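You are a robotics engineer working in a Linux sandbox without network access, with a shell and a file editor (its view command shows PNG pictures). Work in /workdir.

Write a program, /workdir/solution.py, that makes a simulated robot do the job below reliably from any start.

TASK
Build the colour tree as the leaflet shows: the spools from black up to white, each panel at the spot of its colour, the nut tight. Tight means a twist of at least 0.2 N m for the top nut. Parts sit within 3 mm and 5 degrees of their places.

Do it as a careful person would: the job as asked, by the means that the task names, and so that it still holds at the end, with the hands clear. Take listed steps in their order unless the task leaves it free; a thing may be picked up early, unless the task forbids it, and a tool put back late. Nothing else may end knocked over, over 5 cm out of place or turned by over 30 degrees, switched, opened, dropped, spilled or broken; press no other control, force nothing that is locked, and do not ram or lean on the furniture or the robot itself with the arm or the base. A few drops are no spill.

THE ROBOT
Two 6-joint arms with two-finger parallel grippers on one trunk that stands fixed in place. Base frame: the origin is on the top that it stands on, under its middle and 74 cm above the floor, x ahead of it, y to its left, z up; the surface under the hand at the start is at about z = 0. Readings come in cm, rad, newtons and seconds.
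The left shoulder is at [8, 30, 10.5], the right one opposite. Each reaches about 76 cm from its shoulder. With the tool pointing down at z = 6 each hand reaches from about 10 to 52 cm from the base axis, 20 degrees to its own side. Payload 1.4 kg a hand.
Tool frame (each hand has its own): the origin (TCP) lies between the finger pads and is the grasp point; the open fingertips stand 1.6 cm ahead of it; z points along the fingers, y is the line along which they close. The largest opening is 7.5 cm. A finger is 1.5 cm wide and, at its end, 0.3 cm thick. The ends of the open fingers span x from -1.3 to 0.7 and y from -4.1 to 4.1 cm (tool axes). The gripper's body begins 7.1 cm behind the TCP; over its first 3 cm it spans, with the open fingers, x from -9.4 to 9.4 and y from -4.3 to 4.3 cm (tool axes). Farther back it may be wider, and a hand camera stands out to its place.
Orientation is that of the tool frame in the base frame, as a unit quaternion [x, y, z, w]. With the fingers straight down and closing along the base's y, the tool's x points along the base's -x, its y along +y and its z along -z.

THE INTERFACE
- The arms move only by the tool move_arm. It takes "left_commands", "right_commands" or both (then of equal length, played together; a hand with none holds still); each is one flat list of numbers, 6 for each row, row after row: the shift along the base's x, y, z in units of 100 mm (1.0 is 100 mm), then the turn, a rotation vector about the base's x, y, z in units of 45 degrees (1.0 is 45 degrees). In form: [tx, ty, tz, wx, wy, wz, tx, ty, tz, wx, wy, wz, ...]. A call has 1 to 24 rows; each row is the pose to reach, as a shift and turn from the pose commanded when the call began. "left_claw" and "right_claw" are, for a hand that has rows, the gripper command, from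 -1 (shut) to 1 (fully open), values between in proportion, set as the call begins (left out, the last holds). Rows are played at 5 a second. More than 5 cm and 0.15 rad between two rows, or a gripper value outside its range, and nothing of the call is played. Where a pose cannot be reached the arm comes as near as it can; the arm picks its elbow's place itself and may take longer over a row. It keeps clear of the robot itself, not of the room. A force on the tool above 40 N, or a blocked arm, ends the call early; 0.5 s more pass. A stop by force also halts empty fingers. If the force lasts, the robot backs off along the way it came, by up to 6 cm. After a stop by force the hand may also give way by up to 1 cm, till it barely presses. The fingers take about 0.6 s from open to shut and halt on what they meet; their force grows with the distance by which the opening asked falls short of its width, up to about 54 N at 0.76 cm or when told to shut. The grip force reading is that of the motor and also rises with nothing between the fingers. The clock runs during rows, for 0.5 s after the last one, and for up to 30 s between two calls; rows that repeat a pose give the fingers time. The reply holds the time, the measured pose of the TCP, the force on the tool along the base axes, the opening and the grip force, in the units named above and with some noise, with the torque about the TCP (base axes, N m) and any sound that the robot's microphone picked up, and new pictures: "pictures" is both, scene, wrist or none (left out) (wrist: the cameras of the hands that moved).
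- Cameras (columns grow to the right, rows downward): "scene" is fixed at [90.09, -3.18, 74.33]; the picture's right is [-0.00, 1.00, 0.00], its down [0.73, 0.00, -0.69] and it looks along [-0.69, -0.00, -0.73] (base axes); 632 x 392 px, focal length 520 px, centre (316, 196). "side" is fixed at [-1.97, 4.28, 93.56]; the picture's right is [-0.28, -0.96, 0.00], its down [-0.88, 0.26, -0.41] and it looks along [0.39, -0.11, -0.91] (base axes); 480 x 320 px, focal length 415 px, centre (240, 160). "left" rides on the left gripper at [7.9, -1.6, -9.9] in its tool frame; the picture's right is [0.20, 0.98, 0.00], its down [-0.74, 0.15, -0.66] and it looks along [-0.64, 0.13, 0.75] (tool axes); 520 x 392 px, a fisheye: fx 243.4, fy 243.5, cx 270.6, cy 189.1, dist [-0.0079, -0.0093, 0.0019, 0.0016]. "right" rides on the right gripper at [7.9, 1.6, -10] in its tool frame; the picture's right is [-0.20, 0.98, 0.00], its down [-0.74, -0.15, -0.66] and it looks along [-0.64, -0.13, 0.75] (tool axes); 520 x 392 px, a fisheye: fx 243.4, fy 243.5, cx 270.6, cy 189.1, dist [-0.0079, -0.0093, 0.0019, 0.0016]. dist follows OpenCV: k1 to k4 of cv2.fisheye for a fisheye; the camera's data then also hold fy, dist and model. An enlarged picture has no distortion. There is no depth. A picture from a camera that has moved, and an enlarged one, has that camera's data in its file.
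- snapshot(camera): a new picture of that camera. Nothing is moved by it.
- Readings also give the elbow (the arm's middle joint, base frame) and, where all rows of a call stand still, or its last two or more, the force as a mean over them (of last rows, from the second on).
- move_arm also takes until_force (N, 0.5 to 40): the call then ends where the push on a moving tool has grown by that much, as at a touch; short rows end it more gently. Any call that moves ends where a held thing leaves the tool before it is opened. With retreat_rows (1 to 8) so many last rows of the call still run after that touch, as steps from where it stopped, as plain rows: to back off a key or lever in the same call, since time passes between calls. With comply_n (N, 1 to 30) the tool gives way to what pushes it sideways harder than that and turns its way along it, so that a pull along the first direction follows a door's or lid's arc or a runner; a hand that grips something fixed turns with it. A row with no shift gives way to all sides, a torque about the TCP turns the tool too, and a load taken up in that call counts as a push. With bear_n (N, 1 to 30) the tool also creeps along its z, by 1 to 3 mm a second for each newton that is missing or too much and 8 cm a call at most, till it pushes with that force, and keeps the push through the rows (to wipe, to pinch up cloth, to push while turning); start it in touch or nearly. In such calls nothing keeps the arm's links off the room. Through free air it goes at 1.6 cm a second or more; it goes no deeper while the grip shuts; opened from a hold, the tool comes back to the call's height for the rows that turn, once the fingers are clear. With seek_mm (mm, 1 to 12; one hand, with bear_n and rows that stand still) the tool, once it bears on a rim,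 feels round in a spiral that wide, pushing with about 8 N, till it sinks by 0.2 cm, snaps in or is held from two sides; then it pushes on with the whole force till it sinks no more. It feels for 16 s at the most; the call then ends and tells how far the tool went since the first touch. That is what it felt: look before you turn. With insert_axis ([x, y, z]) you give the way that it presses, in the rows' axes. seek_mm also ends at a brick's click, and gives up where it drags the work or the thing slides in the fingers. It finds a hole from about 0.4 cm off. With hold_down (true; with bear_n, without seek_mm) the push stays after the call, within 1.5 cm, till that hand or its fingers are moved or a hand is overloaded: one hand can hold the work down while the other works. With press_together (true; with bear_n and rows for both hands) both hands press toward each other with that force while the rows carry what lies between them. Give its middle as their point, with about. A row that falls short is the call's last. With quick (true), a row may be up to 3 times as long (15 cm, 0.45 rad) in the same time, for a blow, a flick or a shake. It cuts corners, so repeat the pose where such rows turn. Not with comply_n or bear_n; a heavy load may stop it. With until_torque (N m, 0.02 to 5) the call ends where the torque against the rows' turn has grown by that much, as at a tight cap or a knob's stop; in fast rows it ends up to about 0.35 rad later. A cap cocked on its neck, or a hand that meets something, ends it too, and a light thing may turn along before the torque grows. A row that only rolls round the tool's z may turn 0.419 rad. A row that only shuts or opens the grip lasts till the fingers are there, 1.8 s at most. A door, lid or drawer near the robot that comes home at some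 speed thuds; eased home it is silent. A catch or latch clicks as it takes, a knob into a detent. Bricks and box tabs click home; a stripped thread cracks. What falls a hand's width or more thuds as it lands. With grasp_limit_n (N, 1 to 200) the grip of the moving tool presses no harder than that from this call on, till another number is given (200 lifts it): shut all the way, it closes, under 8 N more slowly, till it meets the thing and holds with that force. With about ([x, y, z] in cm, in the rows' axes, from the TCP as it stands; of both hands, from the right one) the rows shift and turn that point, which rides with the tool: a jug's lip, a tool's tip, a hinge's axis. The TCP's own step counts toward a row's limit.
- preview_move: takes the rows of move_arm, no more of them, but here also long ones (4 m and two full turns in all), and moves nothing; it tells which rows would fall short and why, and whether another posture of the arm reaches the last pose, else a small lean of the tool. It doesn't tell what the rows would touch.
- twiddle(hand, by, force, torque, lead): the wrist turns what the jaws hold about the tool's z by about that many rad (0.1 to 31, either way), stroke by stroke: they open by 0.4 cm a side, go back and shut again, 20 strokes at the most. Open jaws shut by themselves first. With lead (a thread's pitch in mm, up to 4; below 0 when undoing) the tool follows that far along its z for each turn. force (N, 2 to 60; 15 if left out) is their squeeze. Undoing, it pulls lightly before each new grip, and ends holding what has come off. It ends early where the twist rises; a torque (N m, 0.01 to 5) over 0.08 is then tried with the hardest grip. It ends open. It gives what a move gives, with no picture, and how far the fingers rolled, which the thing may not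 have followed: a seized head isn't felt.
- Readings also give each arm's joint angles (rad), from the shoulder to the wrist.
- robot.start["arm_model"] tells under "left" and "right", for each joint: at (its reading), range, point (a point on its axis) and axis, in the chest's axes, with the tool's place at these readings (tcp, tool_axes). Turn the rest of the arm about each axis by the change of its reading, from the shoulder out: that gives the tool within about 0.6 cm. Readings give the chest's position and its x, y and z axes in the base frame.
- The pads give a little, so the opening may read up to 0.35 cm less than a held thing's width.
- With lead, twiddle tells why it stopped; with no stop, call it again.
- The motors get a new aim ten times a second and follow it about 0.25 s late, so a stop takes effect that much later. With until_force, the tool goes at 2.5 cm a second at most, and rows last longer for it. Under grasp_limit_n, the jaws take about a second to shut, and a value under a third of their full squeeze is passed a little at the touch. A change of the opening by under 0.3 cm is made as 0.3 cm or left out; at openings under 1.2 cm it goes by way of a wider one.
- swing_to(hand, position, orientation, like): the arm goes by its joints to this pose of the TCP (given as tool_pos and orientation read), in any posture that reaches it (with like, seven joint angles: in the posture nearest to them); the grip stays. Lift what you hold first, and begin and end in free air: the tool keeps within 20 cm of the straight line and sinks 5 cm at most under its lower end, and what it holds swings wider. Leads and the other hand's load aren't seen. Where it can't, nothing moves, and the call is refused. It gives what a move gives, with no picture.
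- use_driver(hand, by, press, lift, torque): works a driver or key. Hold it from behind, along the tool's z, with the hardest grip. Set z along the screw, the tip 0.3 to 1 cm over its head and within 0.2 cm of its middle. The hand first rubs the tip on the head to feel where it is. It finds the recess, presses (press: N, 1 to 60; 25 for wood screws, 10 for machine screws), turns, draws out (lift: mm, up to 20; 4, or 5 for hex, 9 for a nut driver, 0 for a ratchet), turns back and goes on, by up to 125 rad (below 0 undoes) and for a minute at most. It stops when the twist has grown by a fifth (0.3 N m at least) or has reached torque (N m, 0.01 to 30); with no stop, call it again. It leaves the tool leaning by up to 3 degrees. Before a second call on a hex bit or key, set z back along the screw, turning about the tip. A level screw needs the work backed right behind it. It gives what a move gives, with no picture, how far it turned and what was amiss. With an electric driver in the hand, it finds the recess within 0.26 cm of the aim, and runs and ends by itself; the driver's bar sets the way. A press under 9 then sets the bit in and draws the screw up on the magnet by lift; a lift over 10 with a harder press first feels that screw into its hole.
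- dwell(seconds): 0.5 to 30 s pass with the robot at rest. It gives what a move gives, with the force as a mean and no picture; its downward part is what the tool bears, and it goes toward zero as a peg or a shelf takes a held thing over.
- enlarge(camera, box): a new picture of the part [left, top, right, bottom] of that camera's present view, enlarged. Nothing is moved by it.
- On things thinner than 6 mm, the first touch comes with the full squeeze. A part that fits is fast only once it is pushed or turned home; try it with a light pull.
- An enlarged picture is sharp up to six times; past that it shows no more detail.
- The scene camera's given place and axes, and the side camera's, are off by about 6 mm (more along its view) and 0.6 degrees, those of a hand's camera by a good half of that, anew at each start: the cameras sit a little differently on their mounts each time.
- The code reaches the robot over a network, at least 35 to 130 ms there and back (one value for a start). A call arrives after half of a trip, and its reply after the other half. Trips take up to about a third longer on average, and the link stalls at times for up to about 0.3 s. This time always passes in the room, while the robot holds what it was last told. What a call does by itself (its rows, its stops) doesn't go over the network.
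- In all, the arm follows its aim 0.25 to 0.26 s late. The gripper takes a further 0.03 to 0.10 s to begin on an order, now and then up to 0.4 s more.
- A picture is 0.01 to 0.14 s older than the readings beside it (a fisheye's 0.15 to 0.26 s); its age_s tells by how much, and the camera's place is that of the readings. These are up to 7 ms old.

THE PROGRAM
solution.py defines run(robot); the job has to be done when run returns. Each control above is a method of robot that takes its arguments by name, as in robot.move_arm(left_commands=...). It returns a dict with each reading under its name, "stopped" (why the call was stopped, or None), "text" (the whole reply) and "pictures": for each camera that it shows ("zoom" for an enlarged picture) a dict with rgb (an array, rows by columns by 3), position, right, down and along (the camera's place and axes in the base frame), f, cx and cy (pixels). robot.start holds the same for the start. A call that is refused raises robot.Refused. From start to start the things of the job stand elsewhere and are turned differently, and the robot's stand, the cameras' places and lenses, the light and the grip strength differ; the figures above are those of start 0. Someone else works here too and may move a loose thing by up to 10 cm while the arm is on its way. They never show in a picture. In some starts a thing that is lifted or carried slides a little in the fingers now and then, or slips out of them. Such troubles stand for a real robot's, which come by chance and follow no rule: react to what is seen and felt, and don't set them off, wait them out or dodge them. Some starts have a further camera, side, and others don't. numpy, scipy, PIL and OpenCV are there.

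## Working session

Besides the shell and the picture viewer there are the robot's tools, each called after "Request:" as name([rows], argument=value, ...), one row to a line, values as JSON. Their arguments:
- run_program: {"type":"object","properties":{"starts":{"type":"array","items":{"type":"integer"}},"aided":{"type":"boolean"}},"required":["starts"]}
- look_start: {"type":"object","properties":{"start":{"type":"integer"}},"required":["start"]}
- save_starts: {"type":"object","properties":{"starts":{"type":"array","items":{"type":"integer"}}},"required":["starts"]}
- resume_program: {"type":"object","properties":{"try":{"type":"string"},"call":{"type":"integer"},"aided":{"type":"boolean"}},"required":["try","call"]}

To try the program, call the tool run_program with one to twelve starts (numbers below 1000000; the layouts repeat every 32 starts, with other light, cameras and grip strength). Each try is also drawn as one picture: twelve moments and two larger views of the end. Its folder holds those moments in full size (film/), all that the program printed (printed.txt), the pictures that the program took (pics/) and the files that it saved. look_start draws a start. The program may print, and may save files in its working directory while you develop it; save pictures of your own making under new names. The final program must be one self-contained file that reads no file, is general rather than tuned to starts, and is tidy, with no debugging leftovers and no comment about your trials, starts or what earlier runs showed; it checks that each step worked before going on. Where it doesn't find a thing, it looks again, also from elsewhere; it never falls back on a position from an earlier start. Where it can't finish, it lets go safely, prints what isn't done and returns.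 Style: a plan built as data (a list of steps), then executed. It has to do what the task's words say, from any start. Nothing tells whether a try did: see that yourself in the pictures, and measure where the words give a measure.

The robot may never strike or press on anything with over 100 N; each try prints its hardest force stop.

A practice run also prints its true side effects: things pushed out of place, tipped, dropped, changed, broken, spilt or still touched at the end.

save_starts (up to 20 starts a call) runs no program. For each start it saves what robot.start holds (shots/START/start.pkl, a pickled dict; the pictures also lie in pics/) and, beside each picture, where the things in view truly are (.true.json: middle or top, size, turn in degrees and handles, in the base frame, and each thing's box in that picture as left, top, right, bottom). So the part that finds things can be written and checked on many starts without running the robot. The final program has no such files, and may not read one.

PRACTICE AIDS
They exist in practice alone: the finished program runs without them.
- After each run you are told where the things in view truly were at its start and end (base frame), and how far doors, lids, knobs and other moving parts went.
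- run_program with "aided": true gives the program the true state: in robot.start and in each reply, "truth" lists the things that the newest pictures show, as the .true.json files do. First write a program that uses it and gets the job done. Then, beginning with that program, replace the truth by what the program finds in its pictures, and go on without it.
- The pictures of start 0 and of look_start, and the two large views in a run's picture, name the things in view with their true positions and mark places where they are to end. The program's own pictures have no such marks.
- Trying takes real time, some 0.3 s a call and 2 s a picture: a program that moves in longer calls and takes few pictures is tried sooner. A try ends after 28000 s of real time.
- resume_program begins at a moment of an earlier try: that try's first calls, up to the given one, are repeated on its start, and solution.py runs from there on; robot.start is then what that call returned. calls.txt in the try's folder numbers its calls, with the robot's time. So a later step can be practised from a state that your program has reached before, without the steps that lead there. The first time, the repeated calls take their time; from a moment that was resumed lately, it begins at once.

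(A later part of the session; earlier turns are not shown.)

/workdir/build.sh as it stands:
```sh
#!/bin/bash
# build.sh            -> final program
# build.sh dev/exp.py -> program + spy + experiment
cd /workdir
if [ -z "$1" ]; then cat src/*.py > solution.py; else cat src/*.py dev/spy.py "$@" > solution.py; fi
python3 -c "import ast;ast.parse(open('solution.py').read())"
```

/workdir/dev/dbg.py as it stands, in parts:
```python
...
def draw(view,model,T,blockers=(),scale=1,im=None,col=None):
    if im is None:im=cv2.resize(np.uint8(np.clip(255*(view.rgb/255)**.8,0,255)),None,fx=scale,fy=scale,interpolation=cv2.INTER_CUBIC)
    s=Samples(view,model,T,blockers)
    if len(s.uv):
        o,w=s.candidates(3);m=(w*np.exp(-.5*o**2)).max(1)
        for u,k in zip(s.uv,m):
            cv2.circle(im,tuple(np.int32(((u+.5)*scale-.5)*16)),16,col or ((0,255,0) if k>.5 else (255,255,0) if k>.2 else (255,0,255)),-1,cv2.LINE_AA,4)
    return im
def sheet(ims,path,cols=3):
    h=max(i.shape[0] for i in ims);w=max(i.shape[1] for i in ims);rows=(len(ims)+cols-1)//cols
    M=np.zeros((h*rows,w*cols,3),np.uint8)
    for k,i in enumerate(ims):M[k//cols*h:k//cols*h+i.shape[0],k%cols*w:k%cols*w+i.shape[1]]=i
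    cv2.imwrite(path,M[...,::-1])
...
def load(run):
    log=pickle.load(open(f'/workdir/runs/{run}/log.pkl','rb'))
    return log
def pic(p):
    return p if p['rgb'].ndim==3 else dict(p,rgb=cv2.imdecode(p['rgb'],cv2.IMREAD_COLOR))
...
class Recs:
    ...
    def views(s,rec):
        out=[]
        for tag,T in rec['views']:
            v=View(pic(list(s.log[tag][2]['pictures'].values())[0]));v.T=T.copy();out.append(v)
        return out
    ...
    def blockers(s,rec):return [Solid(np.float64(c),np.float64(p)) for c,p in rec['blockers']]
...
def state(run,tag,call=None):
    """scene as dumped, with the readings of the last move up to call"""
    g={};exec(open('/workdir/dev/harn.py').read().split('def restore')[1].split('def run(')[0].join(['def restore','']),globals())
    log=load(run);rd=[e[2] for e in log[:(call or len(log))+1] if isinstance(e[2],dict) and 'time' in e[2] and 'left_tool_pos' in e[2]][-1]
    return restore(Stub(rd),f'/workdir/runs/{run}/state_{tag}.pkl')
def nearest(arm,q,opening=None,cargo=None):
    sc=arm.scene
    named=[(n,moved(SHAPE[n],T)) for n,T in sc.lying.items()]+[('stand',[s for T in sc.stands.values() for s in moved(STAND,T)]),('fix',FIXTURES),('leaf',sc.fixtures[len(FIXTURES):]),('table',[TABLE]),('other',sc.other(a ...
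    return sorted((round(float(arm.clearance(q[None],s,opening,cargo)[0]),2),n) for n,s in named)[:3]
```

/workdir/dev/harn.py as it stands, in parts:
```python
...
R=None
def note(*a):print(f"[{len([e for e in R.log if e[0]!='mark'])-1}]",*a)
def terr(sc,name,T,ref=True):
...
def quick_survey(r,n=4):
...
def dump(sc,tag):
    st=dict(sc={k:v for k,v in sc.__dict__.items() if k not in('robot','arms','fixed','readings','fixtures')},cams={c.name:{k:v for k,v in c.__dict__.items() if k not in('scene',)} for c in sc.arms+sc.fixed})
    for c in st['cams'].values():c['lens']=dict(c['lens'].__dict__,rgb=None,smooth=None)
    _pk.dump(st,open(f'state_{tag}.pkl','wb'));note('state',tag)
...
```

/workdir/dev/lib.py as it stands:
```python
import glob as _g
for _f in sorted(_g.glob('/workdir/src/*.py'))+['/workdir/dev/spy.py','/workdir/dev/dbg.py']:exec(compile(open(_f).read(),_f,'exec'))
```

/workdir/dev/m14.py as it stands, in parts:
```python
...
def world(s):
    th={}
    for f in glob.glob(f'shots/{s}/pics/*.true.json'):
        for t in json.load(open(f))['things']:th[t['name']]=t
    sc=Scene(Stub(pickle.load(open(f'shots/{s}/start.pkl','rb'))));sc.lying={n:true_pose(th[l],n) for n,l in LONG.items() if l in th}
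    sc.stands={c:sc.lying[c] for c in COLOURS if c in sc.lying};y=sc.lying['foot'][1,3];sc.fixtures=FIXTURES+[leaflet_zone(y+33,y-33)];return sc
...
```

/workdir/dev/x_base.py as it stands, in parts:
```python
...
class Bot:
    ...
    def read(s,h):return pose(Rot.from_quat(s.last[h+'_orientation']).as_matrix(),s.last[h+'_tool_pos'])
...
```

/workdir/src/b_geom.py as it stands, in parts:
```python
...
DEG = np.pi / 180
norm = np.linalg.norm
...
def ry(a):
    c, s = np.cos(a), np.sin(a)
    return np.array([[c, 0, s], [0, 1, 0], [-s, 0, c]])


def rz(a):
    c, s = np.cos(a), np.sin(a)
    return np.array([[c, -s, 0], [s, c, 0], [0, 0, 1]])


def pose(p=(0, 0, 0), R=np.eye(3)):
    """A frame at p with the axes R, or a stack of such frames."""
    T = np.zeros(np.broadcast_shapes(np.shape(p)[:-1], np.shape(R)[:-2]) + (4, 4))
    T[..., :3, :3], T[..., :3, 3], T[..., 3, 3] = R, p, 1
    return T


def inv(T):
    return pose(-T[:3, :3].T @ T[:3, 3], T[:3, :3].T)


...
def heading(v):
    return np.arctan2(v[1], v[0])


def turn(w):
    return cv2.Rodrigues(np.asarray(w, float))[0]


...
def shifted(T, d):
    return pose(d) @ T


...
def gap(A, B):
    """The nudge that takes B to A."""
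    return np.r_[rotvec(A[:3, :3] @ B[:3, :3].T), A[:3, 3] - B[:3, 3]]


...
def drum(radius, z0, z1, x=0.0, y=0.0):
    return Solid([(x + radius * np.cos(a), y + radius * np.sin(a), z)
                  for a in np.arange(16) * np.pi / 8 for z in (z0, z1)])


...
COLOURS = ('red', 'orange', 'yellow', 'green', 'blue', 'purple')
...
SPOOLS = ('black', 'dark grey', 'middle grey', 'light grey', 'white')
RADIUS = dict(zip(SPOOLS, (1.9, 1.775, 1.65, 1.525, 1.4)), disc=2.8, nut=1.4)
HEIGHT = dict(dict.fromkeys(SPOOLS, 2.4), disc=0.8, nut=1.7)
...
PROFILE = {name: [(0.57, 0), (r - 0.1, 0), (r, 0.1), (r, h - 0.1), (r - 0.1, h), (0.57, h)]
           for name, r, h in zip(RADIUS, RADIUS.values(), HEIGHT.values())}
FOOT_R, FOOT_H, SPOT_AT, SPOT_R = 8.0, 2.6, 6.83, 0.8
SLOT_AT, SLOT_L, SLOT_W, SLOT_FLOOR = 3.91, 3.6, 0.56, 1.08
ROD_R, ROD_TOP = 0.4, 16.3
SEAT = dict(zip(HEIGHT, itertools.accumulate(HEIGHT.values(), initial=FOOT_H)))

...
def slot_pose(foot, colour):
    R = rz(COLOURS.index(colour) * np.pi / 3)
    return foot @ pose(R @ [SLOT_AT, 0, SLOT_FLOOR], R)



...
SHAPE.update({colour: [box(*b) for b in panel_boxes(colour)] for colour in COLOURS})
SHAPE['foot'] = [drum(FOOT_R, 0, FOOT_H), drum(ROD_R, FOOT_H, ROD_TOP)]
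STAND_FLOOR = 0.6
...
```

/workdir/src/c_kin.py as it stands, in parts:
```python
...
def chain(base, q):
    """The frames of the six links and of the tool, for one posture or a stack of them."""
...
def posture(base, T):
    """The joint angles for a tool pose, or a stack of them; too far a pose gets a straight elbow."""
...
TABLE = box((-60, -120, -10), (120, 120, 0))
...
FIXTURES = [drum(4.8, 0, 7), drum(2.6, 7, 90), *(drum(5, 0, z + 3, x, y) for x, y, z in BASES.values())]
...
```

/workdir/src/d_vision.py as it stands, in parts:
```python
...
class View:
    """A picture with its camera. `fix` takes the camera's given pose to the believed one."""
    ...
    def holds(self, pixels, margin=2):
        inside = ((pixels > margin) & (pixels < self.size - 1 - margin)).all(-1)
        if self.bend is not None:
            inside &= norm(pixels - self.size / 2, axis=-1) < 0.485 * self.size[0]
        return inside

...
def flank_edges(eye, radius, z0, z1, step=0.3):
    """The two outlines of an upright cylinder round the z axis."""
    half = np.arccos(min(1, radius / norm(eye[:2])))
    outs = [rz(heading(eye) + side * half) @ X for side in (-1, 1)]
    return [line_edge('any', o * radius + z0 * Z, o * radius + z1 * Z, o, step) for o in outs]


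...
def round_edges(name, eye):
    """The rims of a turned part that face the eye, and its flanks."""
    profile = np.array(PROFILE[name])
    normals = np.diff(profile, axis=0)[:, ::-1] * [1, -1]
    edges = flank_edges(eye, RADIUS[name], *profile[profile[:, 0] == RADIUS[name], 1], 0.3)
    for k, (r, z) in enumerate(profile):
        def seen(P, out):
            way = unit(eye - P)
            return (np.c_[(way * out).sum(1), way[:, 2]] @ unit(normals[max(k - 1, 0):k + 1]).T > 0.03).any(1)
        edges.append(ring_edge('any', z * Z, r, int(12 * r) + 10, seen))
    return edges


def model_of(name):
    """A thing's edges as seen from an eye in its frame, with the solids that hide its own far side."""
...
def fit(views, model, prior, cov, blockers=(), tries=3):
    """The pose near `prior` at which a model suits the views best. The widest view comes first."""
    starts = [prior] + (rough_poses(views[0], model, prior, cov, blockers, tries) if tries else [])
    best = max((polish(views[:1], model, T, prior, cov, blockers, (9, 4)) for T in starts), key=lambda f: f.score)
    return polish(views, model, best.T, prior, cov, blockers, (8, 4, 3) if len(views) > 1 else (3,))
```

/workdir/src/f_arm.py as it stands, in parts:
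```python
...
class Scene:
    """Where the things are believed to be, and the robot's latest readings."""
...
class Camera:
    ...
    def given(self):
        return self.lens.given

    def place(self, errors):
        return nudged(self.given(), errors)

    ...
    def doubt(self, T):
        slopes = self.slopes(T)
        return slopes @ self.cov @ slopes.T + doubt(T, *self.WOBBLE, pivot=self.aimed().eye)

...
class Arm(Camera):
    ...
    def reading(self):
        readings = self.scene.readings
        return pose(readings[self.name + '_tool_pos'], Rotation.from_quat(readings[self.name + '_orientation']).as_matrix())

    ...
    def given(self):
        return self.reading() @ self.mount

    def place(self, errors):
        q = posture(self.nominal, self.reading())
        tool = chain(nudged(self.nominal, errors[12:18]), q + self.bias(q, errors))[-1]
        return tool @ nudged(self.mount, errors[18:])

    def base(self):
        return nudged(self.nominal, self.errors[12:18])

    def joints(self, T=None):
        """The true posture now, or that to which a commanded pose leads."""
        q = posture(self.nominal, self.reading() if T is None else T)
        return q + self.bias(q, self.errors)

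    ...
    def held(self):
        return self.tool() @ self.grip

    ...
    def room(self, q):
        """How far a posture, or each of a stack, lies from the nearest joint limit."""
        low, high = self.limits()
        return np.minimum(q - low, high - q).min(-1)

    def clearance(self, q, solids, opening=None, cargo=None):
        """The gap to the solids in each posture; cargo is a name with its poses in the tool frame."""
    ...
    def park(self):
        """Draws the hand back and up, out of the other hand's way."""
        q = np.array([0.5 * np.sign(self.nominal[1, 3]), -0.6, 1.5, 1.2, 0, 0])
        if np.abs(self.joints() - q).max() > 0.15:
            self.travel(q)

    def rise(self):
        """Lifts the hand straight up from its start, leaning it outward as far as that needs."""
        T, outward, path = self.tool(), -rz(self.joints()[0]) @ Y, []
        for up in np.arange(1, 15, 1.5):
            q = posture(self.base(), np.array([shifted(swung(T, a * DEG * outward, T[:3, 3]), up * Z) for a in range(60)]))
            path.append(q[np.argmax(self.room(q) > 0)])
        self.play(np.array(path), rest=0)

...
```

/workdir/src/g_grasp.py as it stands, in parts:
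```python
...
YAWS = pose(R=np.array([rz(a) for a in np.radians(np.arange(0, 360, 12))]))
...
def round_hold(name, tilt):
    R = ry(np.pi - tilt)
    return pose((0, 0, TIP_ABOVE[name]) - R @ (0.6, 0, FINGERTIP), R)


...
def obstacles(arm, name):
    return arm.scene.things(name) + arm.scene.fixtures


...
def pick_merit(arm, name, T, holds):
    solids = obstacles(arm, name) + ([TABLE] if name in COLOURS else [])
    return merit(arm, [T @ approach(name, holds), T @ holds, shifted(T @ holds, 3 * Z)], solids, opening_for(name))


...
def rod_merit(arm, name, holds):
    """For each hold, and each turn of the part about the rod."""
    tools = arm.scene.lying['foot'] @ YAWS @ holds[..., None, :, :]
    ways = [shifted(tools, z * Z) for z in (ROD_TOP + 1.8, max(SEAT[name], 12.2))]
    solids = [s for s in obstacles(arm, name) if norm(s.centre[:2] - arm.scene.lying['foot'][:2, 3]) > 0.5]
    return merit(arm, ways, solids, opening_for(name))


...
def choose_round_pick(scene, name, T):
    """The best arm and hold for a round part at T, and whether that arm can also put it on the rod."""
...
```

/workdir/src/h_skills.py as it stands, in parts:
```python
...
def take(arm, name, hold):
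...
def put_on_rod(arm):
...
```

View /tmp/a.png

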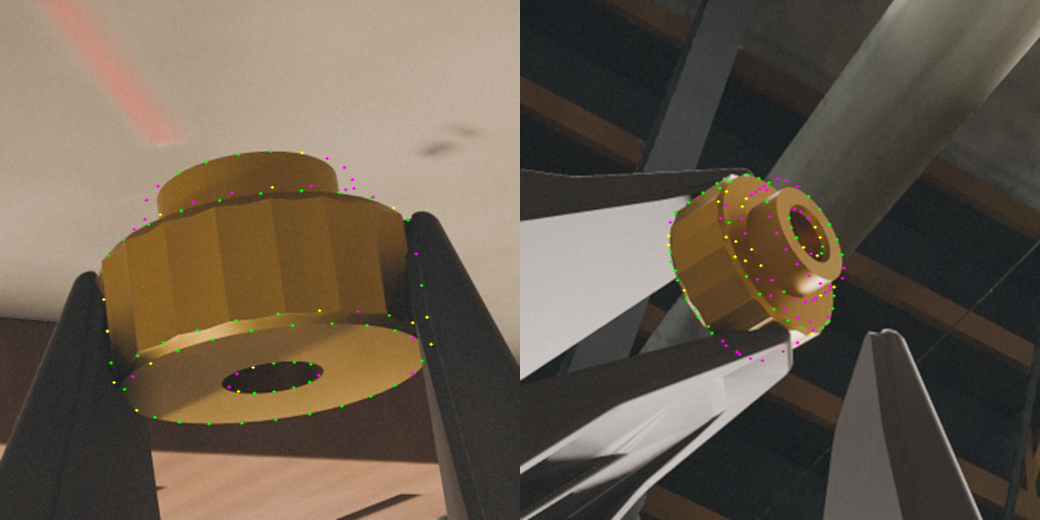

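```bash
cd /workdir; export OMP_NUM_THREADS=1 OPENBLAS_NUM_THREADS=1; cat > dev/m17.py <<'E'
exec(open('dev/lib.py').read())
R=Recs('019_start0')
recs=[r for r in R.r if r['name']=='nut']
log=R.log
def V(i):return View(pic(list(log[i][2]['pictures'].values())[0]))
rec=recs[-1];v0=R.views(rec)[-1]
v=V(len(log)-1);rd=[e[2] for e in log if e[0]=='move_arm'][-1]
sc=state('019_start0','nut_held');sc.readings=rd;a,o=sc.arms[1],sc.arms[0]
v.T=o.place(o.errors)@inv(o.given())@v.given
def mk(rc,hc,ch,rb,rh):
    PROFILE['nut']=[(rb,0),(rc,0),(rc,hc),(rh-ch,hc),(rh,hc+ch),(rh,1.7-ch),(rh-ch,1.7),(rb,1.7)];RADIUS['nut']=rh
    return lambda eye:(round_edges('nut',eye)+flank_edges(eye,rc,0,hc,.1),[drum(rc,0,hc),drum(rh-.02,hc,1.7)])
p=[.8,.55,.08,.44,1.39];H=fit([v],mk(*p),a.held(),doubt(a.held(),1.0,4*DEG)).T;T=rec['T']
def ev(p):
    m=mk(*p);f=fit([v0],m,T,doubt(T,.2,2*DEG),R.blockers(rec),tries=0);g=fit([v],m,H,doubt(H,.3,3*DEG),tries=0);return f.support+g.support,f,g
for it in range(3):
    for k,st in enumerate((.025,.04,.02,.02,.01)):
        c=[]
        for d in(-2,-1,0,1,2):
            q=list(p);q[k]+=d*st;c.append((ev(q)[0],q))
        p=max(c)[1];print(k,np.round([x[0] for x in c],2))
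    print(np.round(p,3))
s,f,g=ev(p);print(f.support,g.support);m=mk(*p)
sheet([draw(v0,m,f.T,R.blockers(rec)),draw(v,m,g.T)],'/tmp/a.png',2)
E
python3 dev/m17.py
```

```text
0 [0.8  0.82 0.84 0.81 0.74]
1 [0.79 0.76 0.84 0.92 0.85]
2 [0.88 0.93 0.92 0.8  0.77]
3 [0.94 0.92 0.93 0.96 1.04]
4 [0.97 1.02 1.04 0.97 1.02]
[0.8  0.59 0.06 0.48 1.39]
0 [0.86 0.98 1.04 0.89 0.76]
1 [0.89 0.85 1.04 0.92 0.79]
2 [0.88 0.98 1.04 1.01 0.9 ]
3 [0.93 0.96 1.04 1.01 0.99]
4 [0.97 1.02 1.04 0.97 1.02]
[0.8  0.59 0.06 0.48 1.39]
0 [0.86 0.98 1.04 0.89 0.76]
1 [0.89 0.85 1.04 0.92 0.79]
2 [0.88 0.98 1.04 1.01 0.9 ]
3 [0.93 0.96 1.04 1.01 0.99]
4 [0.97 1.02 1.04 0.97 1.02]
[0.8  0.59 0.06 0.48 1.39]
0.291873814953195 0.745134037797195
```

View /tmp/a.png

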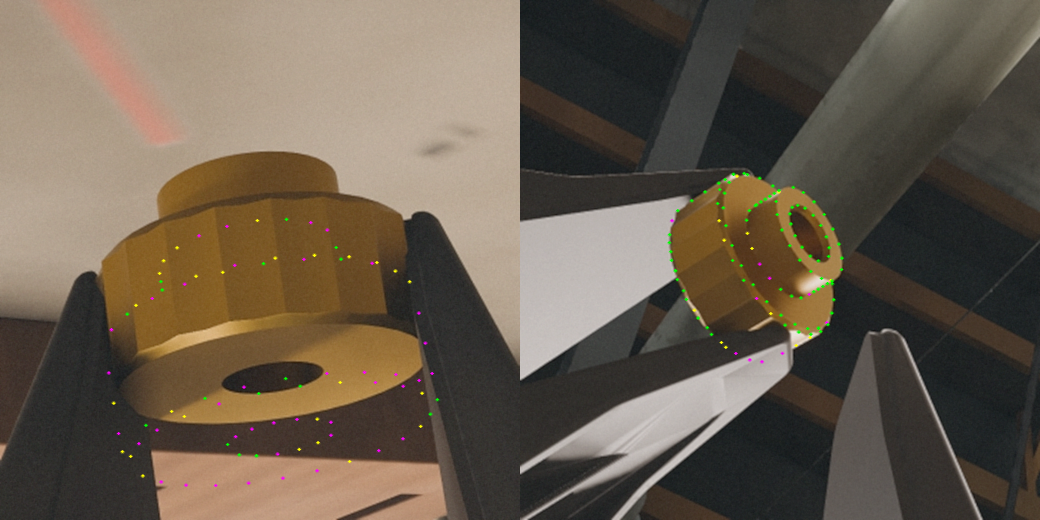

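```bash
cd /workdir; export OMP_NUM_THREADS=1 OPENBLAS_NUM_THREADS=1; python3 - <<'E'
import re
p='src/b_geom.py';s=open(p).read()
s=s.replace("""           for name, r, h in zip(RADIUS, RADIUS.values(), HEIGHT.values())}
""","""           for name, r, h in zip(RADIUS, RADIUS.values(), HEIGHT.values())}
COLLAR_R, COLLAR_H = 0.8, 0.6
PROFILE['nut'] = [(0.48, 0), (COLLAR_R, 0), (COLLAR_R, COLLAR_H), (1.33, COLLAR_H), (1.4, 0.67), (1.4, 1.63),
                  (1.33, 1.7), (0.48, 1.7)]
""")
s=s.replace("""R)



SHAPE =""","""R)


SHAPE =""")
s=s.replace("""SHAPE['foot'] =""","""SHAPE['nut'] = [drum(COLLAR_R, 0, COLLAR_H), drum(RADIUS['nut'], COLLAR_H, HEIGHT['nut'])]
SHAPE['foot'] =""")
open(p,'w').write(s)
p='src/d_vision.py';s=open(p).read()
s=s.replace("""    edges = flank_edges(eye, RADIUS[name], *profile[profile[:, 0] == RADIUS[name], 1], 0.3)
""","""    edges = [edge for (r, z0), (r1, z1) in zip(profile, profile[1:]) if r == r1
             for edge in flank_edges(eye, r, z0, z1, min(0.3, (z1 - z0) / 4))]
""")
open(p,'w').write(s)
E
cat > dev/m18.py <<'E'
exec(open('dev/m14.py').read().split("if __name__")[0])
R=Recs('019_start0')
for rec in [r for r in R.r if r['name']=='nut']:
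    f=fit(R.views(rec),model_of('nut'),rec['prior'],rec['cov'],R.blockers(rec));print(f.support,f.count,gap(f.T,rec['prior']))
for s in range(16):
    sc=world(s);foot=sc.lying['foot'];o=[]
    for arm in sc.arms:
        d=foot[:3,3]-arm.base()[:3,3];a=heading(d);t=[]
        for z in (18.6,17.7):
            th=np.arange(0,50.)
            T=np.array([pose((*foot[:2,3],z),rz(a)@ry(np.pi-k*DEG)) for k in th]);q=posture(arm.base(),T)
            t.append(int(th[np.argmax(arm.room(q)>0)]))
        o.append(f"{norm(d[:2]):.0f}:{t}")
    print(s,foot[:2,3],o)
E
python3 dev/m18.py
```

```text
0.6845319908772938 168 [ 0.    0.    0.   -0.39  0.21  0.04]
0.6887812914481382 168 [0.   0.   0.   0.05 0.13 0.01]
0 [40.  -3.3] ['48:[25, 23]', '43:[18, 16]']
1 [38.1  9.5] ['38:[12, 10]', '51:[31, 30]']
2 [37.4 19.3] ['33:[8, 6]', '58:[46, 45]']
3 [32.   4.5] ['36:[11, 9]', '43:[18, 16]']
4 [37.7  8.6] ['38:[12, 11]', '50:[29, 28]']
5 [34.  17.2] ['31:[7, 5]', '55:[39, 38]']
6 [20.6 -5.8] ['39:[13, 11]', '28:[6, 3]']
7 [39.3 13.4] ['37:[11, 10]', '55:[39, 37]']
8 [ 36.7 -28.3] ['66:[0, 0]', '31:[7, 5]']
9 [34.   6.9] ['36:[10, 9]', '46:[22, 21]']
10 [38.7 -7.1] ['49:[28, 27]', '40:[14, 12]']
11 [31.4 11.7] ['31:[7, 5]', '49:[27, 26]']
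12 [38.7 21.2] ['34:[9, 7]', '61:[0, 49]']
13 [41.4 23.7] ['36:[10, 8]', '64:[0, 0]']
14 [36.5  1.8] ['42:[16, 14]', '44:[19, 17]']
15 [33.4 24.3] ['28:[5, 3]', '61:[0, 49]']
```

```bash
cd /workdir; export OMP_NUM_THREADS=1 OPENBLAS_NUM_THREADS=1; cat > dev/m19.py <<'E'
exec(open('dev/m14.py').read().split("if __name__")[0])
Y6=pose(R=np.array([rz(a) for a in np.radians(np.arange(0,360,4))]))
for s in (0,14,10,6,8,3):
    sc=world(s);foot=sc.lying['foot'];o=[]
    for n in COLOURS:sc.lying[n]=slot_pose(foot,n)
    for n in SPOOLS+('disc',):sc.lying[n]=shifted(foot,SEAT[n]*Z)
    for arm in sc.arms:
        t=[]
        for tilt in (18,25,31,37,42,48,55):
            tools=foot@Y6@round_hold('nut',tilt*DEG)
            q=posture(arm.base(),np.array([shifted(tools,z*Z) for z in (16.5,15.4)]))
            solids=[x for x in obstacles(arm,'nut') if norm(x.centre[:2]-foot[:2,3])>.5]
            ok=(arm.room(q).min(0)>0.04)&(arm.clearance(q,solids,4.2).min(0)>.8)
            t.append(int(ok.sum()*4))
        o.append(t)
    print(s,foot[:2,3],o)
E
python3 dev/m19.py
cat > dev/e10.py <<'E'
def main(r):
    sc=quick_survey(r);dump(sc,'survey')
    for n in SPOOLS+('disc',):
        arm,h,direct=choose_round_pick(sc,n,sc.lying[n]);note(n,arm.name,direct)
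        take(arm,n,h);put_on_rod(arm)
    dump(sc,'disc')
    n='nut';holds=YAWS@round_hold(n,37*DEG);arm=sc.arms[1];h=holds[pick_merit(arm,n,sc.lying[n],holds).argmax()]
    take(arm,n,h);dump(sc,'nut_held')
E
sed -i 's/^def note(\*a):print/QUIET=[]\ndef note(*a):a[0] in QUIET or print/' dev/harn.py; echo "QUIET+=['  w',' loc']" >> dev/e10.py; ./build.sh dev/harn.py dev/e10.py
```

```text
0 [40.  -3.3] [[0, 24, 92, 112, 120, 128, 136], [0, 96, 116, 128, 132, 136, 140]]
14 [36.5  1.8] [[56, 108, 124, 132, 136, 140, 140], [0, 88, 112, 128, 128, 136, 136]]
10 [38.7 -7.1] [[0, 0, 60, 100, 112, 124, 132], [80, 116, 128, 136, 140, 140, 144]]
6 [20.6 -5.8] [[92, 120, 132, 136, 140, 144, 144], [132, 140, 140, 140, 140, 136, 132]]
8 [ 36.7 -28.3] [[0, 0, 0, 0, 0, 0, 0], [128, 140, 140, 140, 140, 140, 140]]
3 [32.   4.5] [[108, 128, 136, 140, 140, 144, 140], [0, 100, 116, 128, 132, 140, 140]]
```

Request:
run_program(starts=[32], aided=true)

```text
start 32: the program ran to its end; ended at 122 s after 60 calls; force stops 0; side effects: ct grey0 is still touched; picture: runs/020_start32/film.png
truly, at the start (base frame, cm): colour tree foot middle [40.0, -3.3, 8.2], turned 161.0 degrees; black spool middle [8.1, -11.7, 1.2], turned -48.0 degrees; dark grey spool middle [21.2, 2.6, 1.2], turned 59.0 degrees; middle grey spool middle [30.2, -26.7, 1.2], turned -100.0 degrees; light grey spool middle [15.1, -3.5, 1.2], turned 4.0 degrees; white spool middle [16.7, 9.6, 1.2], turned -3.0 degrees; red colour panel middle [43.7, -25.5, 7.4], turned 11.0 degrees; orange colour panel middle [44.5, 19.7, 7.4], turned -33.0 degrees; yellow colour panel middle [44.9, -31.6, 7.4], turned 11.0 degrees; green colour panel middle [42.5, -19.5, 7.4], turned 11.0 degrees; blue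 colour panel middle [41.1, 14.5, 7.4], turned -33.0 degrees; purple colour panel middle [47.9, 25.1, 7.3], turned -33.0 degrees; top disc middle [25.2, 18.5, 0.4], turned -100.0 degrees; top nut middle [27.9, -36.2, 0.9], turned -19.0 degrees; slotted stand middle [43.3, 20.2, 1.1], turned -33.0 degrees; slotted stand middle [42.5, -26.0, 1.1], turned 11.0 degrees
truly, at the end (base frame, cm): colour tree foot middle [40.0, -3.3, 8.2], turned 161.0 degrees; black spool middle [8.3, -12.1, 4.2], turned -48.0 degrees; dark grey spool middle [21.2, 2.6, 1.2], turned 59.0 degrees; middle grey spool middle [30.2, -26.7, 1.2], turned -100.0 degrees; light grey spool middle [15.1, -3.5, 1.2], turned 4.0 degrees; white spool middle [16.7, 9.6, 1.2], turned -3.0 degrees; red colour panel middle [43.7, -25.5, 7.4], turned 11.0 degrees; orange colour panel middle [44.5, 19.7, 7.4], turned -33.0 degrees; yellow colour panel middle [44.9, -31.6, 7.4], turned 11.0 degrees; green colour panel middle [42.5, -19.5, 7.4], turned 11.0 degrees; blue colour panel middle [41.1, 14.5, 7.4], turned -33.0 degrees; purple colour panel middle [47.9, 25.1, 7.3], turned -33.0 degrees; top disc middle [25.2, 18.5, 0.4], turned -100.0 degrees; top nut middle [27.9, -36.2, 0.9], turned -19.0 degrees; slotted stand middle [42.5, -26.0, 1.1], turned 11.0 degrees
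[44] state survey
[44] black left True
base(), T), **options)
    ~~~~~~~~~~~^^^^^^^^^^^^^^^^^^^^^^^^^^^^^^^^^^^^
  File "solution.py", line 1066, in travel
    self.play(np.array(rows))
    ~~~~~~~~~^^^^^^^^^^^^^^^^
  File "solution.py", line 1011, in play
    self.send(chain(self.nominal, postures - self.bias(postures, self.errors))[-1], **options)
    ~~~~~~~~~^^^^^^^^^^^^^^^^^^^^^^^^^^^^^^^^^^^^^^^^^^^^^^^^^^^^^^^^^^^^^^^^^^^^^^^^^^^^^^^^^
  File "solution.py", line 1003, in send
    self.scene.readings = self.scene.robot.move_arm(**options)
                          ~~~~~~~~~~~~~~~~~~~~~~~~~^^^^^^^^^^^
  File "solution.py", line 1519, in g
    try:r=f(**k)
          ~^^^^^
    return self._answer()
           ~~~~~~~~~~~~^^
Refused: row 1 steps farther than a row can; nothing moved
```

```bash
cd /workdir; export OMP_NUM_THREADS=1 OPENBLAS_NUM_THREADS=1; cat > /tmp/t.py <<'E'
exec(open('dev/lib.py').read())
log=load('020_start32')
for i in range(50,len(log)):
    n,k,r=log[i]
    if n!='move_arm':continue
    rows=np.reshape(k.get('left_commands',k.get('right_commands')),(-1,6));st=np.diff(np.r_[[np.zeros(6)],rows],axis=0)
    print(i,len(rows),'maxstep',(norm(st[:,:3],axis=1)*10).max().round(2),(norm(st[:,3:],axis=1)*45*DEG).max().round(3),'first',(norm(st[0,:3])*10).round(2),(norm(st[0,3:])*45*DEG).round(3),r if isinstance(r,str) else (np.round(r['left_tool_pos'],1),np.round(r['left_joint angles'],2),r.get('stopped'),r.get('text','')[:200]))
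E
python3 /tmp/t.py
```

```text
50 5 maxstep 0.87 0.002 first 0.87 0.002 (array([  8.2, -14.1,   6.2]), array([ 1.38,  0.43,  0.  ,  1.61,  0.78,  0.96, -1.3 ]), None, '')
51 4 maxstep 1.01 0.003 first 1.01 0.003 (array([  6.8, -14.8,   4.5]), array([ 1.42,  0.45,  0.  ,  1.64,  0.7 ,  0.96, -1.27]), None, '')
52 2 maxstep 0.75 0.002 first 0.75 0.002 (array([  6.8, -14.8,   4.5]), array([ 1.42,  0.45,  0.  ,  1.65,  0.7 ,  0.96, -1.27]), None, '')
53 2 maxstep 0.69 0.002 first 0.69 0.002 (array([  6.8, -14.7,   4.5]), array([ 1.42,  0.45,  0.  ,  1.65,  0.7 ,  0.96, -1.27]), None, '')
54 2 maxstep 0.72 0.002 first 0.72 0.002 (array([  6.8, -14.7,   4.5]), array([ 1.42,  0.45,  0.  ,  1.65,  0.7 ,  0.96, -1.27]), None, '')
55 2 maxstep 0.71 0.002 first 0.71 0.002 (array([  6.8, -14.7,   4.5]), array([ 1.42,  0.45,  0.  ,  1.65,  0.7 ,  0.96, -1.27]), None, '')
56 2 maxstep 0.0 0.0 first 0.0 0.0 (array([  6.8, -14.8,   4.4]), array([ 1.42,  0.46,  0.  ,  1.64,  0.7 ,  0.96, -1.26]), None, '')
57 7 maxstep 0.58 0.002 first 0.54 0.002 (array([  7. , -15. ,   7.5]), array([ 1.41,  0.44,  0.  ,  1.53,  0.83,  0.96, -1.27]), None, '')
60 20 maxstep 6.46 0.114 first 6.46 0.111 REFUSED row 1 steps farther than a row can; nothing moved
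```

```bash
cd /workdir; export OMP_NUM_THREADS=1 OPENBLAS_NUM_THREADS=1; cat > /tmp/t.py <<'E'
exec(open('dev/lib.py').read())
log=load('020_start32')
for i in range(46,58):
    n,k,r=log[i]
    if n!='move_arm':continue
    rows=np.reshape(k.get('left_commands',k.get('right_commands')),(-1,6))
    print(i,rows[-1,:3]*10,np.round(r['left_tool_pos'],2),r['left_contact_force'],r['left_elbow'])
sc=state('020_start32','survey',55);arm=sc.arms[0];print(nearest(arm,arm.joints()),arm.room(arm.joints()),arm.errors[:18])
print(choose_round_pick(sc,'black',sc.lying['black']))
holds = np.array([round_hold('black', tilt * DEG) for tilt in (10, 18, 25, 31, 37, 42)])
for a in sc.arms:print(pick_merit(a,'black',sc.lying['black'],YAWS@holds[:,None]).max(1),rod_merit(a,'black',holds).max(-1))
E
python3 /tmp/t.py; sed -n 50,58p runs/020_start32/calls.txt | cut -c1-250
```

```text
46 [ -4.34 -51.24 -24.09] [21.21 -9.64 15.18] [-1.0, 0.7, 0.2] [10.01, 22.31, 36.09]
47 [-12.76  -4.26  -5.57] [  8.49 -14.04   9.59] [-0.4, 0.5, -0.5] [8.39, 17.8, 34.8]
50 [-0.21 -0.03 -3.4 ] [  8.23 -14.13   6.17] [-0.3, 1.1, 1.3] [8.41, 17.3, 34.5]
51 [-1.75 -0.8  -2.28] [  6.84 -14.77   4.54] [0.1, -0.3, 1.1] [8.1, 16.59, 34.19]
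52 [-0.36 -0.15 -0.65] [  6.82 -14.79   4.49] [0.4, 1.0, 1.2] [8.1, 16.59, 34.19]
53 [-0.34 -0.12 -0.59] [  6.8  -14.74   4.52] [-0.7, 0.1, 1.2] [8.1, 16.59, 34.19]
54 [-0.33 -0.15 -0.63] [  6.8  -14.74   4.51] [-0.4, -0.2, 1.3] [8.1, 16.59, 34.19]
55 [-0.33 -0.14 -0.62] [  6.79 -14.73   4.5 ] [-0.4, 0.6, 0.7] [8.1, 16.59, 34.19]
56 [0. 0. 0.] [  6.84 -14.85   4.43] [-0.2, 4.3, -0.4] [8.1, 16.49, 34.2]
57 [ 0.07 -0.21  3.43] [  6.97 -15.04   7.53] [-0.2, 0.1, -1.5] [8.1, 16.8, 34.31]
[(0.65, 'black'), (0.89, 'table'), (2.83, 'light grey')] 0.5812705077184628 [-0.    0.    0.01  0.11  0.02 -0.03  0.   -0.01 -0.   -0.   -0.02 -0.03  0.01 -0.01 -0.    3.    0.51 -0.3 ]
(<__main__.Arm object at 0x7f7f0b008440>, array([[ 0.25,  0.95, -0.19,  0.15],
       [ 0.76, -0.31, -0.57,  0.46],
       [-0.6 ,  0.  , -0.8 ,  2.14],
       [ 0.  ,  0.  ,  0.  ,  1.  ]]), np.True_)
[1.34 1.4  1.49 1.49 1.47 1.41] [-inf -inf 1.06 1.42 1.49 1.49]
[1.43 1.39 1.38 1.38 1.36 1.36] [-inf -inf 1.35 1.45 1.49 1.49]
50 112.9 s move_arm
51 114.2 s move_arm
52 115.0 s move_arm
53 115.8 s move_arm
54 116.7 s move_arm
55 117.5 s move_arm
56 119.8 s move_arm
57 121.8 s move_arm
58 121.9 s snapshot
```

View /workdir/runs/020_start32/film.png

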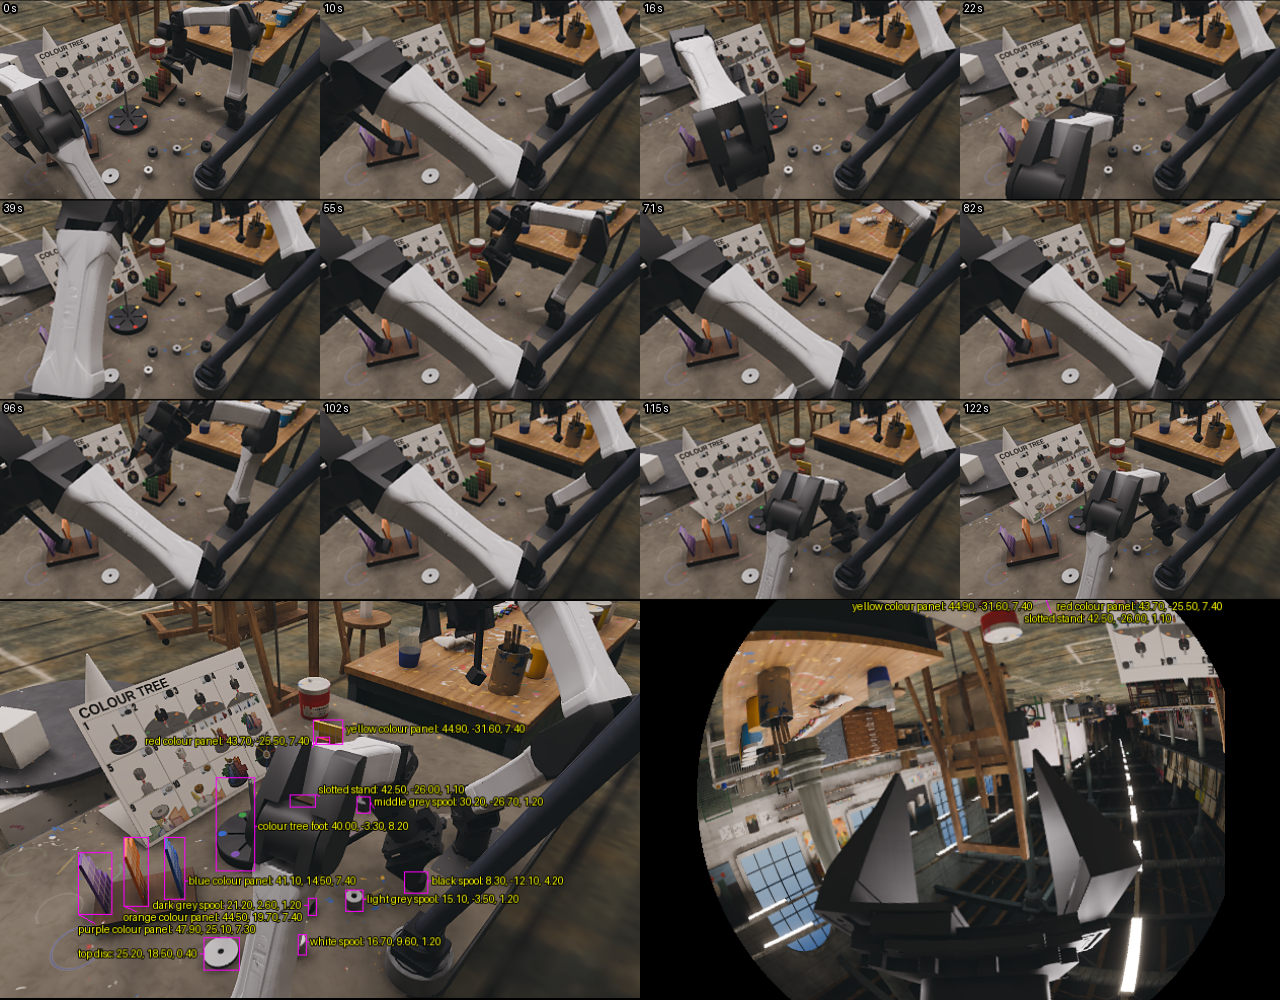

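```bash
cd /workdir; export OMP_NUM_THREADS=1 OPENBLAS_NUM_THREADS=1; cat > /tmp/t.py <<'E'
exec(open('dev/lib.py').read())
sc=state('020_start32','survey',55);arm=sc.arms[0]
arm.errors=arm.errors*0;sc.arms[1].errors=sc.arms[1].errors*0
q=arm.joints()
for n,s in [('mastfoot',FIXTURES[:1]),('mast',FIXTURES[1:2]),('feet',FIXTURES[2:]),('other',sc.arms[1].solids()),('table',[TABLE])]:print(n,arm.clearance(q[None],s))
print(arm.reading())
E
python3 /tmp/t.py
cat > dev/e11.py <<'E'
def main(r):
    for d in ([-.02,0,0],[0,-.02,0],[0,0,-.02],[-.05,0,0],[0,-.05,0],[0,0,-.05],[0,0,-.1],[0,-.2,0],[-.2,0,0]):
        p=r.preview_move(left_commands=d+[0,0,0]);print(d,{k:v for k,v in p.items() if k not in r.start or k=='text'})
E
./build.sh dev/harn.py dev/e11.py
```

```text
mastfoot [4.]
mast [3.78]
feet [4.]
other [4.]
table [2.43]
[[  0.76   0.39  -0.52   6.79]
 [  0.21  -0.91  -0.36 -14.73]
 [ -0.61   0.16  -0.77   4.5 ]
 [  0.     0.     0.     1.  ]]
```

Request:
resume_program(try="020_start32", call=51, aided=true)

```text
start 32: the program ran to its end; ended at 115 s after 9 calls; force stops 0; side effects: none; picture: runs/021_start32/film.png
truly, at the start (base frame, cm): colour tree foot middle [40.0, -3.3, 8.2], turned 161.0 degrees; black spool middle [8.1, -11.7, 1.2], turned -48.0 degrees; dark grey spool middle [21.2, 2.6, 1.2], turned 59.0 degrees; middle grey spool middle [30.2, -26.7, 1.2], turned -100.0 degrees; light grey spool middle [15.1, -3.5, 1.2], turned 4.0 degrees; white spool middle [16.7, 9.6, 1.2], turned -3.0 degrees; red colour panel middle [43.7, -25.5, 7.4], turned 11.0 degrees; orange colour panel middle [44.5, 19.7, 7.4], turned -33.0 degrees; yellow colour panel middle [44.9, -31.6, 7.4], turned 11.0 degrees; green colour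 panel middle [42.5, -19.5, 7.4], turned 11.0 degrees; blue colour panel middle [41.1, 14.5, 7.4], turned -33.0 degrees; purple colour panel middle [47.9, 25.1, 7.3], turned -33.0 degrees; top disc middle [25.2, 18.5, 0.4], turned -100.0 degrees; top nut middle [27.9, -36.2, 0.9], turned -19.0 degrees; slotted stand middle [43.3, 20.2, 1.1], turned -33.0 degrees; slotted stand middle [42.5, -26.0, 1.1], turned 11.0 degrees
truly, at the end (base frame, cm): colour tree foot middle [40.0, -3.3, 8.2], turned 161.0 degrees; black spool middle [8.1, -11.7, 1.2], turned -48.0 degrees; dark grey spool middle [21.2, 2.6, 1.2], turned 59.0 degrees; middle grey spool middle [30.2, -26.7, 1.2], turned -100.0 degrees; light grey spool middle [15.1, -3.5, 1.2], turned 4.0 degrees; white spool middle [16.7, 9.6, 1.2], turned -3.0 degrees; red colour panel middle [43.7, -25.5, 7.4], turned 11.0 degrees; orange colour panel middle [44.5, 19.7, 7.4], turned -33.0 degrees; yellow colour panel middle [44.9, -31.6, 7.4], turned 11.0 degrees; green colour panel middle [42.5, -19.5, 7.4], turned 11.0 degrees; blue colour panel middle [41.1, 14.5, 7.4], turned -33.0 degrees; purple colour panel middle [47.9, 25.1, 7.3], turned -33.0 degrees; top disc middle [25.2, 18.5, 0.4], turned -100.0 degrees; top nut middle [27.9, -36.2, 0.9], turned -19.0 degrees; slotted stand middle [42.5, -26.0, 1.1], turned 11.0 degrees
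[-0.02, 0, 0] {'text': 'every row is in reach', 'every row is in reach': ''}
[0, -0.02, 0] {'text': 'every row is in reach', 'every row is in reach': ''}
[0, 0, -0.02] {'text': 'every row is in reach', 'every row is in reach': ''}
[-0.05, 0, 0] {'text': "left hand would fall short: row 1 (row 1: the arm would meet the robot's body; short by 0.4 cm and 0.0 rad; no clear posture reaches the last pose from here; it does with the tool turned by [-0.07, -0.209, 0.14] rad about the base axes)", 'left hand would fall short': "row 1 (row 1: the arm would meet the robot's body; short by 0.4 cm and 0.0 rad; no clear posture reaches the last pose from here; it does with the tool turned by [-0.07, -0.209, 0.14] rad about the base axes)"}
[0, -0.05, 0] {'text': "left hand would fall short: row 1 (row 1: the arm would meet the robot's body; short by 0.5 cm and 0.0 rad; no clear posture reaches the last pose from here; it does with the tool turned by [-0.401, -0.122, 0.332] rad about the base axes)", 'left hand would fall short': "row 1 (row 1: the arm would meet the robot's body; short by 0.5 cm and 0.0 rad; no clear posture reaches the last pose from here; it does with the tool turned by [-0.401, -0.122, 0.332] rad about the base axes)"}
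[0, 0, -0.05] {'text': 'every row is in reach', 'every row is in reach': ''}
[0, 0, -0.1] {'text': 'every row is in reach', 'every row is in reach': ''}
[0, -0.2, 0] {'text': "left hand would fall short: row 1 (row 1: the arm would meet the robot's body; short by 2.0 cm and 0.0 rad; no clear posture reaches the last pose from here)", 'left hand would fall short': "row 1 (row 1: the arm would meet the robot's body; short by 2.0 cm and 0.0 rad; no clear posture reaches the last pose from here)"}
[-0.2, 0, 0] {'text': "left hand would fall short: row 1 (row 1: the arm would meet the robot's body; short by 1.9 cm and 0.0 rad; another posture of the arm reaches the last pose)", 'left hand would fall short': "row 1 (row 1: the arm would meet the robot's body; short by 1.9 cm and 0.0 rad; another posture of the arm reaches the last pose)"}
```

```bash
cd /workdir; cat > dev/e11.py <<'E'
def main(r):
    sc=Scene(r)
    for arm in sc.arms:arm.rise()
    for arm in sc.arms:arm.park()
    rng=np.random.default_rng(0);out=[]
    for it in range(420):
        arm=sc.arms[it%2];side=1 if arm.name=='left' else -1;start=posture(arm.nominal,arm.aim)
        while True:
            p=rng.uniform((-2,-36,1),(16,42,12 if it%3 else 40))*[1,side,1]
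            R=turn(rng.normal(0,.45,3)*[1,1,0])@rz(rng.uniform(0,6.3))@ry(np.pi)
            q=posture(arm.nominal,pose(p,R))
            if arm.room(q)>0 and norm(chain(arm.nominal,q)[-1][:3,3]-p)<.1:break
        a=q.copy();a[0]=np.clip(q[0],-.9,.9) if abs(q[0])>1.1 and q[0]*side<0 else q[0]
        if a[0]==q[0]:a=posture(arm.nominal,pose(p+14*(rz(q[0])@X)+6*Z,R))
        if arm.room(a)<0:continue
        Q=np.r_[np.linspace(start,a,5)[1:],np.linspace(a,q,21)[1:]];T=chain(arm.nominal,Q)[-1]
        st=np.array([gap(t,arm.aim) for t in T])
        try:txt=r.preview_move(**{arm.name+'_commands':np.c_[st[:,3:]/10,st[:,:3]/(45*DEG)].ravel().tolist()})['text']
        except r.Refused as e:txt='REF '+str(e)
        out.append((arm.name,Q,txt))
    _pk.dump((out,{k:v for k,v in sc.readings.items() if k!='pictures'}),open('prev.pkl','wb'));print(len(out))
E
./build.sh dev/harn.py dev/e11.py
```

```text
(no output)
```

Request:
run_program(starts=[32], aided=true)

```text
start 32: the program ran to its end; ended at 58 s after 361 calls; force stops 0; side effects: none; picture: runs/022_start32/film.png
truly, at the start (base frame, cm): colour tree foot middle [40.0, -3.3, 8.2], turned 161.0 degrees; black spool middle [8.1, -11.7, 1.2], turned -48.0 degrees; dark grey spool middle [21.2, 2.6, 1.2], turned 59.0 degrees; middle grey spool middle [30.2, -26.7, 1.2], turned -100.0 degrees; light grey spool middle [15.1, -3.5, 1.2], turned 4.0 degrees; white spool middle [16.7, 9.6, 1.2], turned -3.0 degrees; red colour panel middle [43.7, -25.5, 7.4], turned 11.0 degrees; orange colour panel middle [44.5, 19.7, 7.4], turned -33.0 degrees; yellow colour panel middle [44.9, -31.6, 7.4], turned 11.0 degrees; green colour panel middle [42.5, -19.5, 7.4], turned 11.0 degrees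; blue colour panel middle [41.1, 14.5, 7.4], turned -33.0 degrees; purple colour panel middle [47.9, 25.1, 7.3], turned -33.0 degrees; top disc middle [25.2, 18.5, 0.4], turned -100.0 degrees; top nut middle [27.9, -36.2, 0.9], turned -19.0 degrees; slotted stand middle [43.3, 20.2, 1.1], turned -33.0 degrees; slotted stand middle [42.5, -26.0, 1.1], turned 11.0 degrees
truly, at the end (base frame, cm): colour tree foot middle [40.0, -3.3, 8.2], turned 161.0 degrees; black spool middle [8.1, -11.7, 1.2], turned -48.0 degrees; dark grey spool middle [21.2, 2.6, 1.2], turned 59.0 degrees; middle grey spool middle [30.2, -26.7, 1.2], turned -100.0 degrees; light grey spool middle [15.1, -3.5, 1.2], turned 4.0 degrees; white spool middle [16.7, 9.6, 1.2], turned -3.0 degrees; red colour panel middle [43.7, -25.5, 7.4], turned 11.0 degrees; orange colour panel middle [44.5, 19.7, 7.4], turned -33.0 degrees; yellow colour panel middle [44.9, -31.6, 7.4], turned 11.0 degrees; green colour panel middle [42.5, -19.5, 7.4], turned 11.0 degrees; blue colour panel middle [41.1, 14.5, 7.4], turned -33.0 degrees; purple colour panel middle [47.9, 25.1, 7.3], turned -33.0 degrees; top disc middle [25.2, 18.5, 0.4], turned -100.0 degrees; top nut middle [27.9, -36.2, 0.9], turned -19.0 degrees; slotted stand middle [43.3, 20.2, 1.1], turned -33.0 degrees; slotted stand middle [42.5, -26.0, 1.1], turned 11.0 degrees
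357
```

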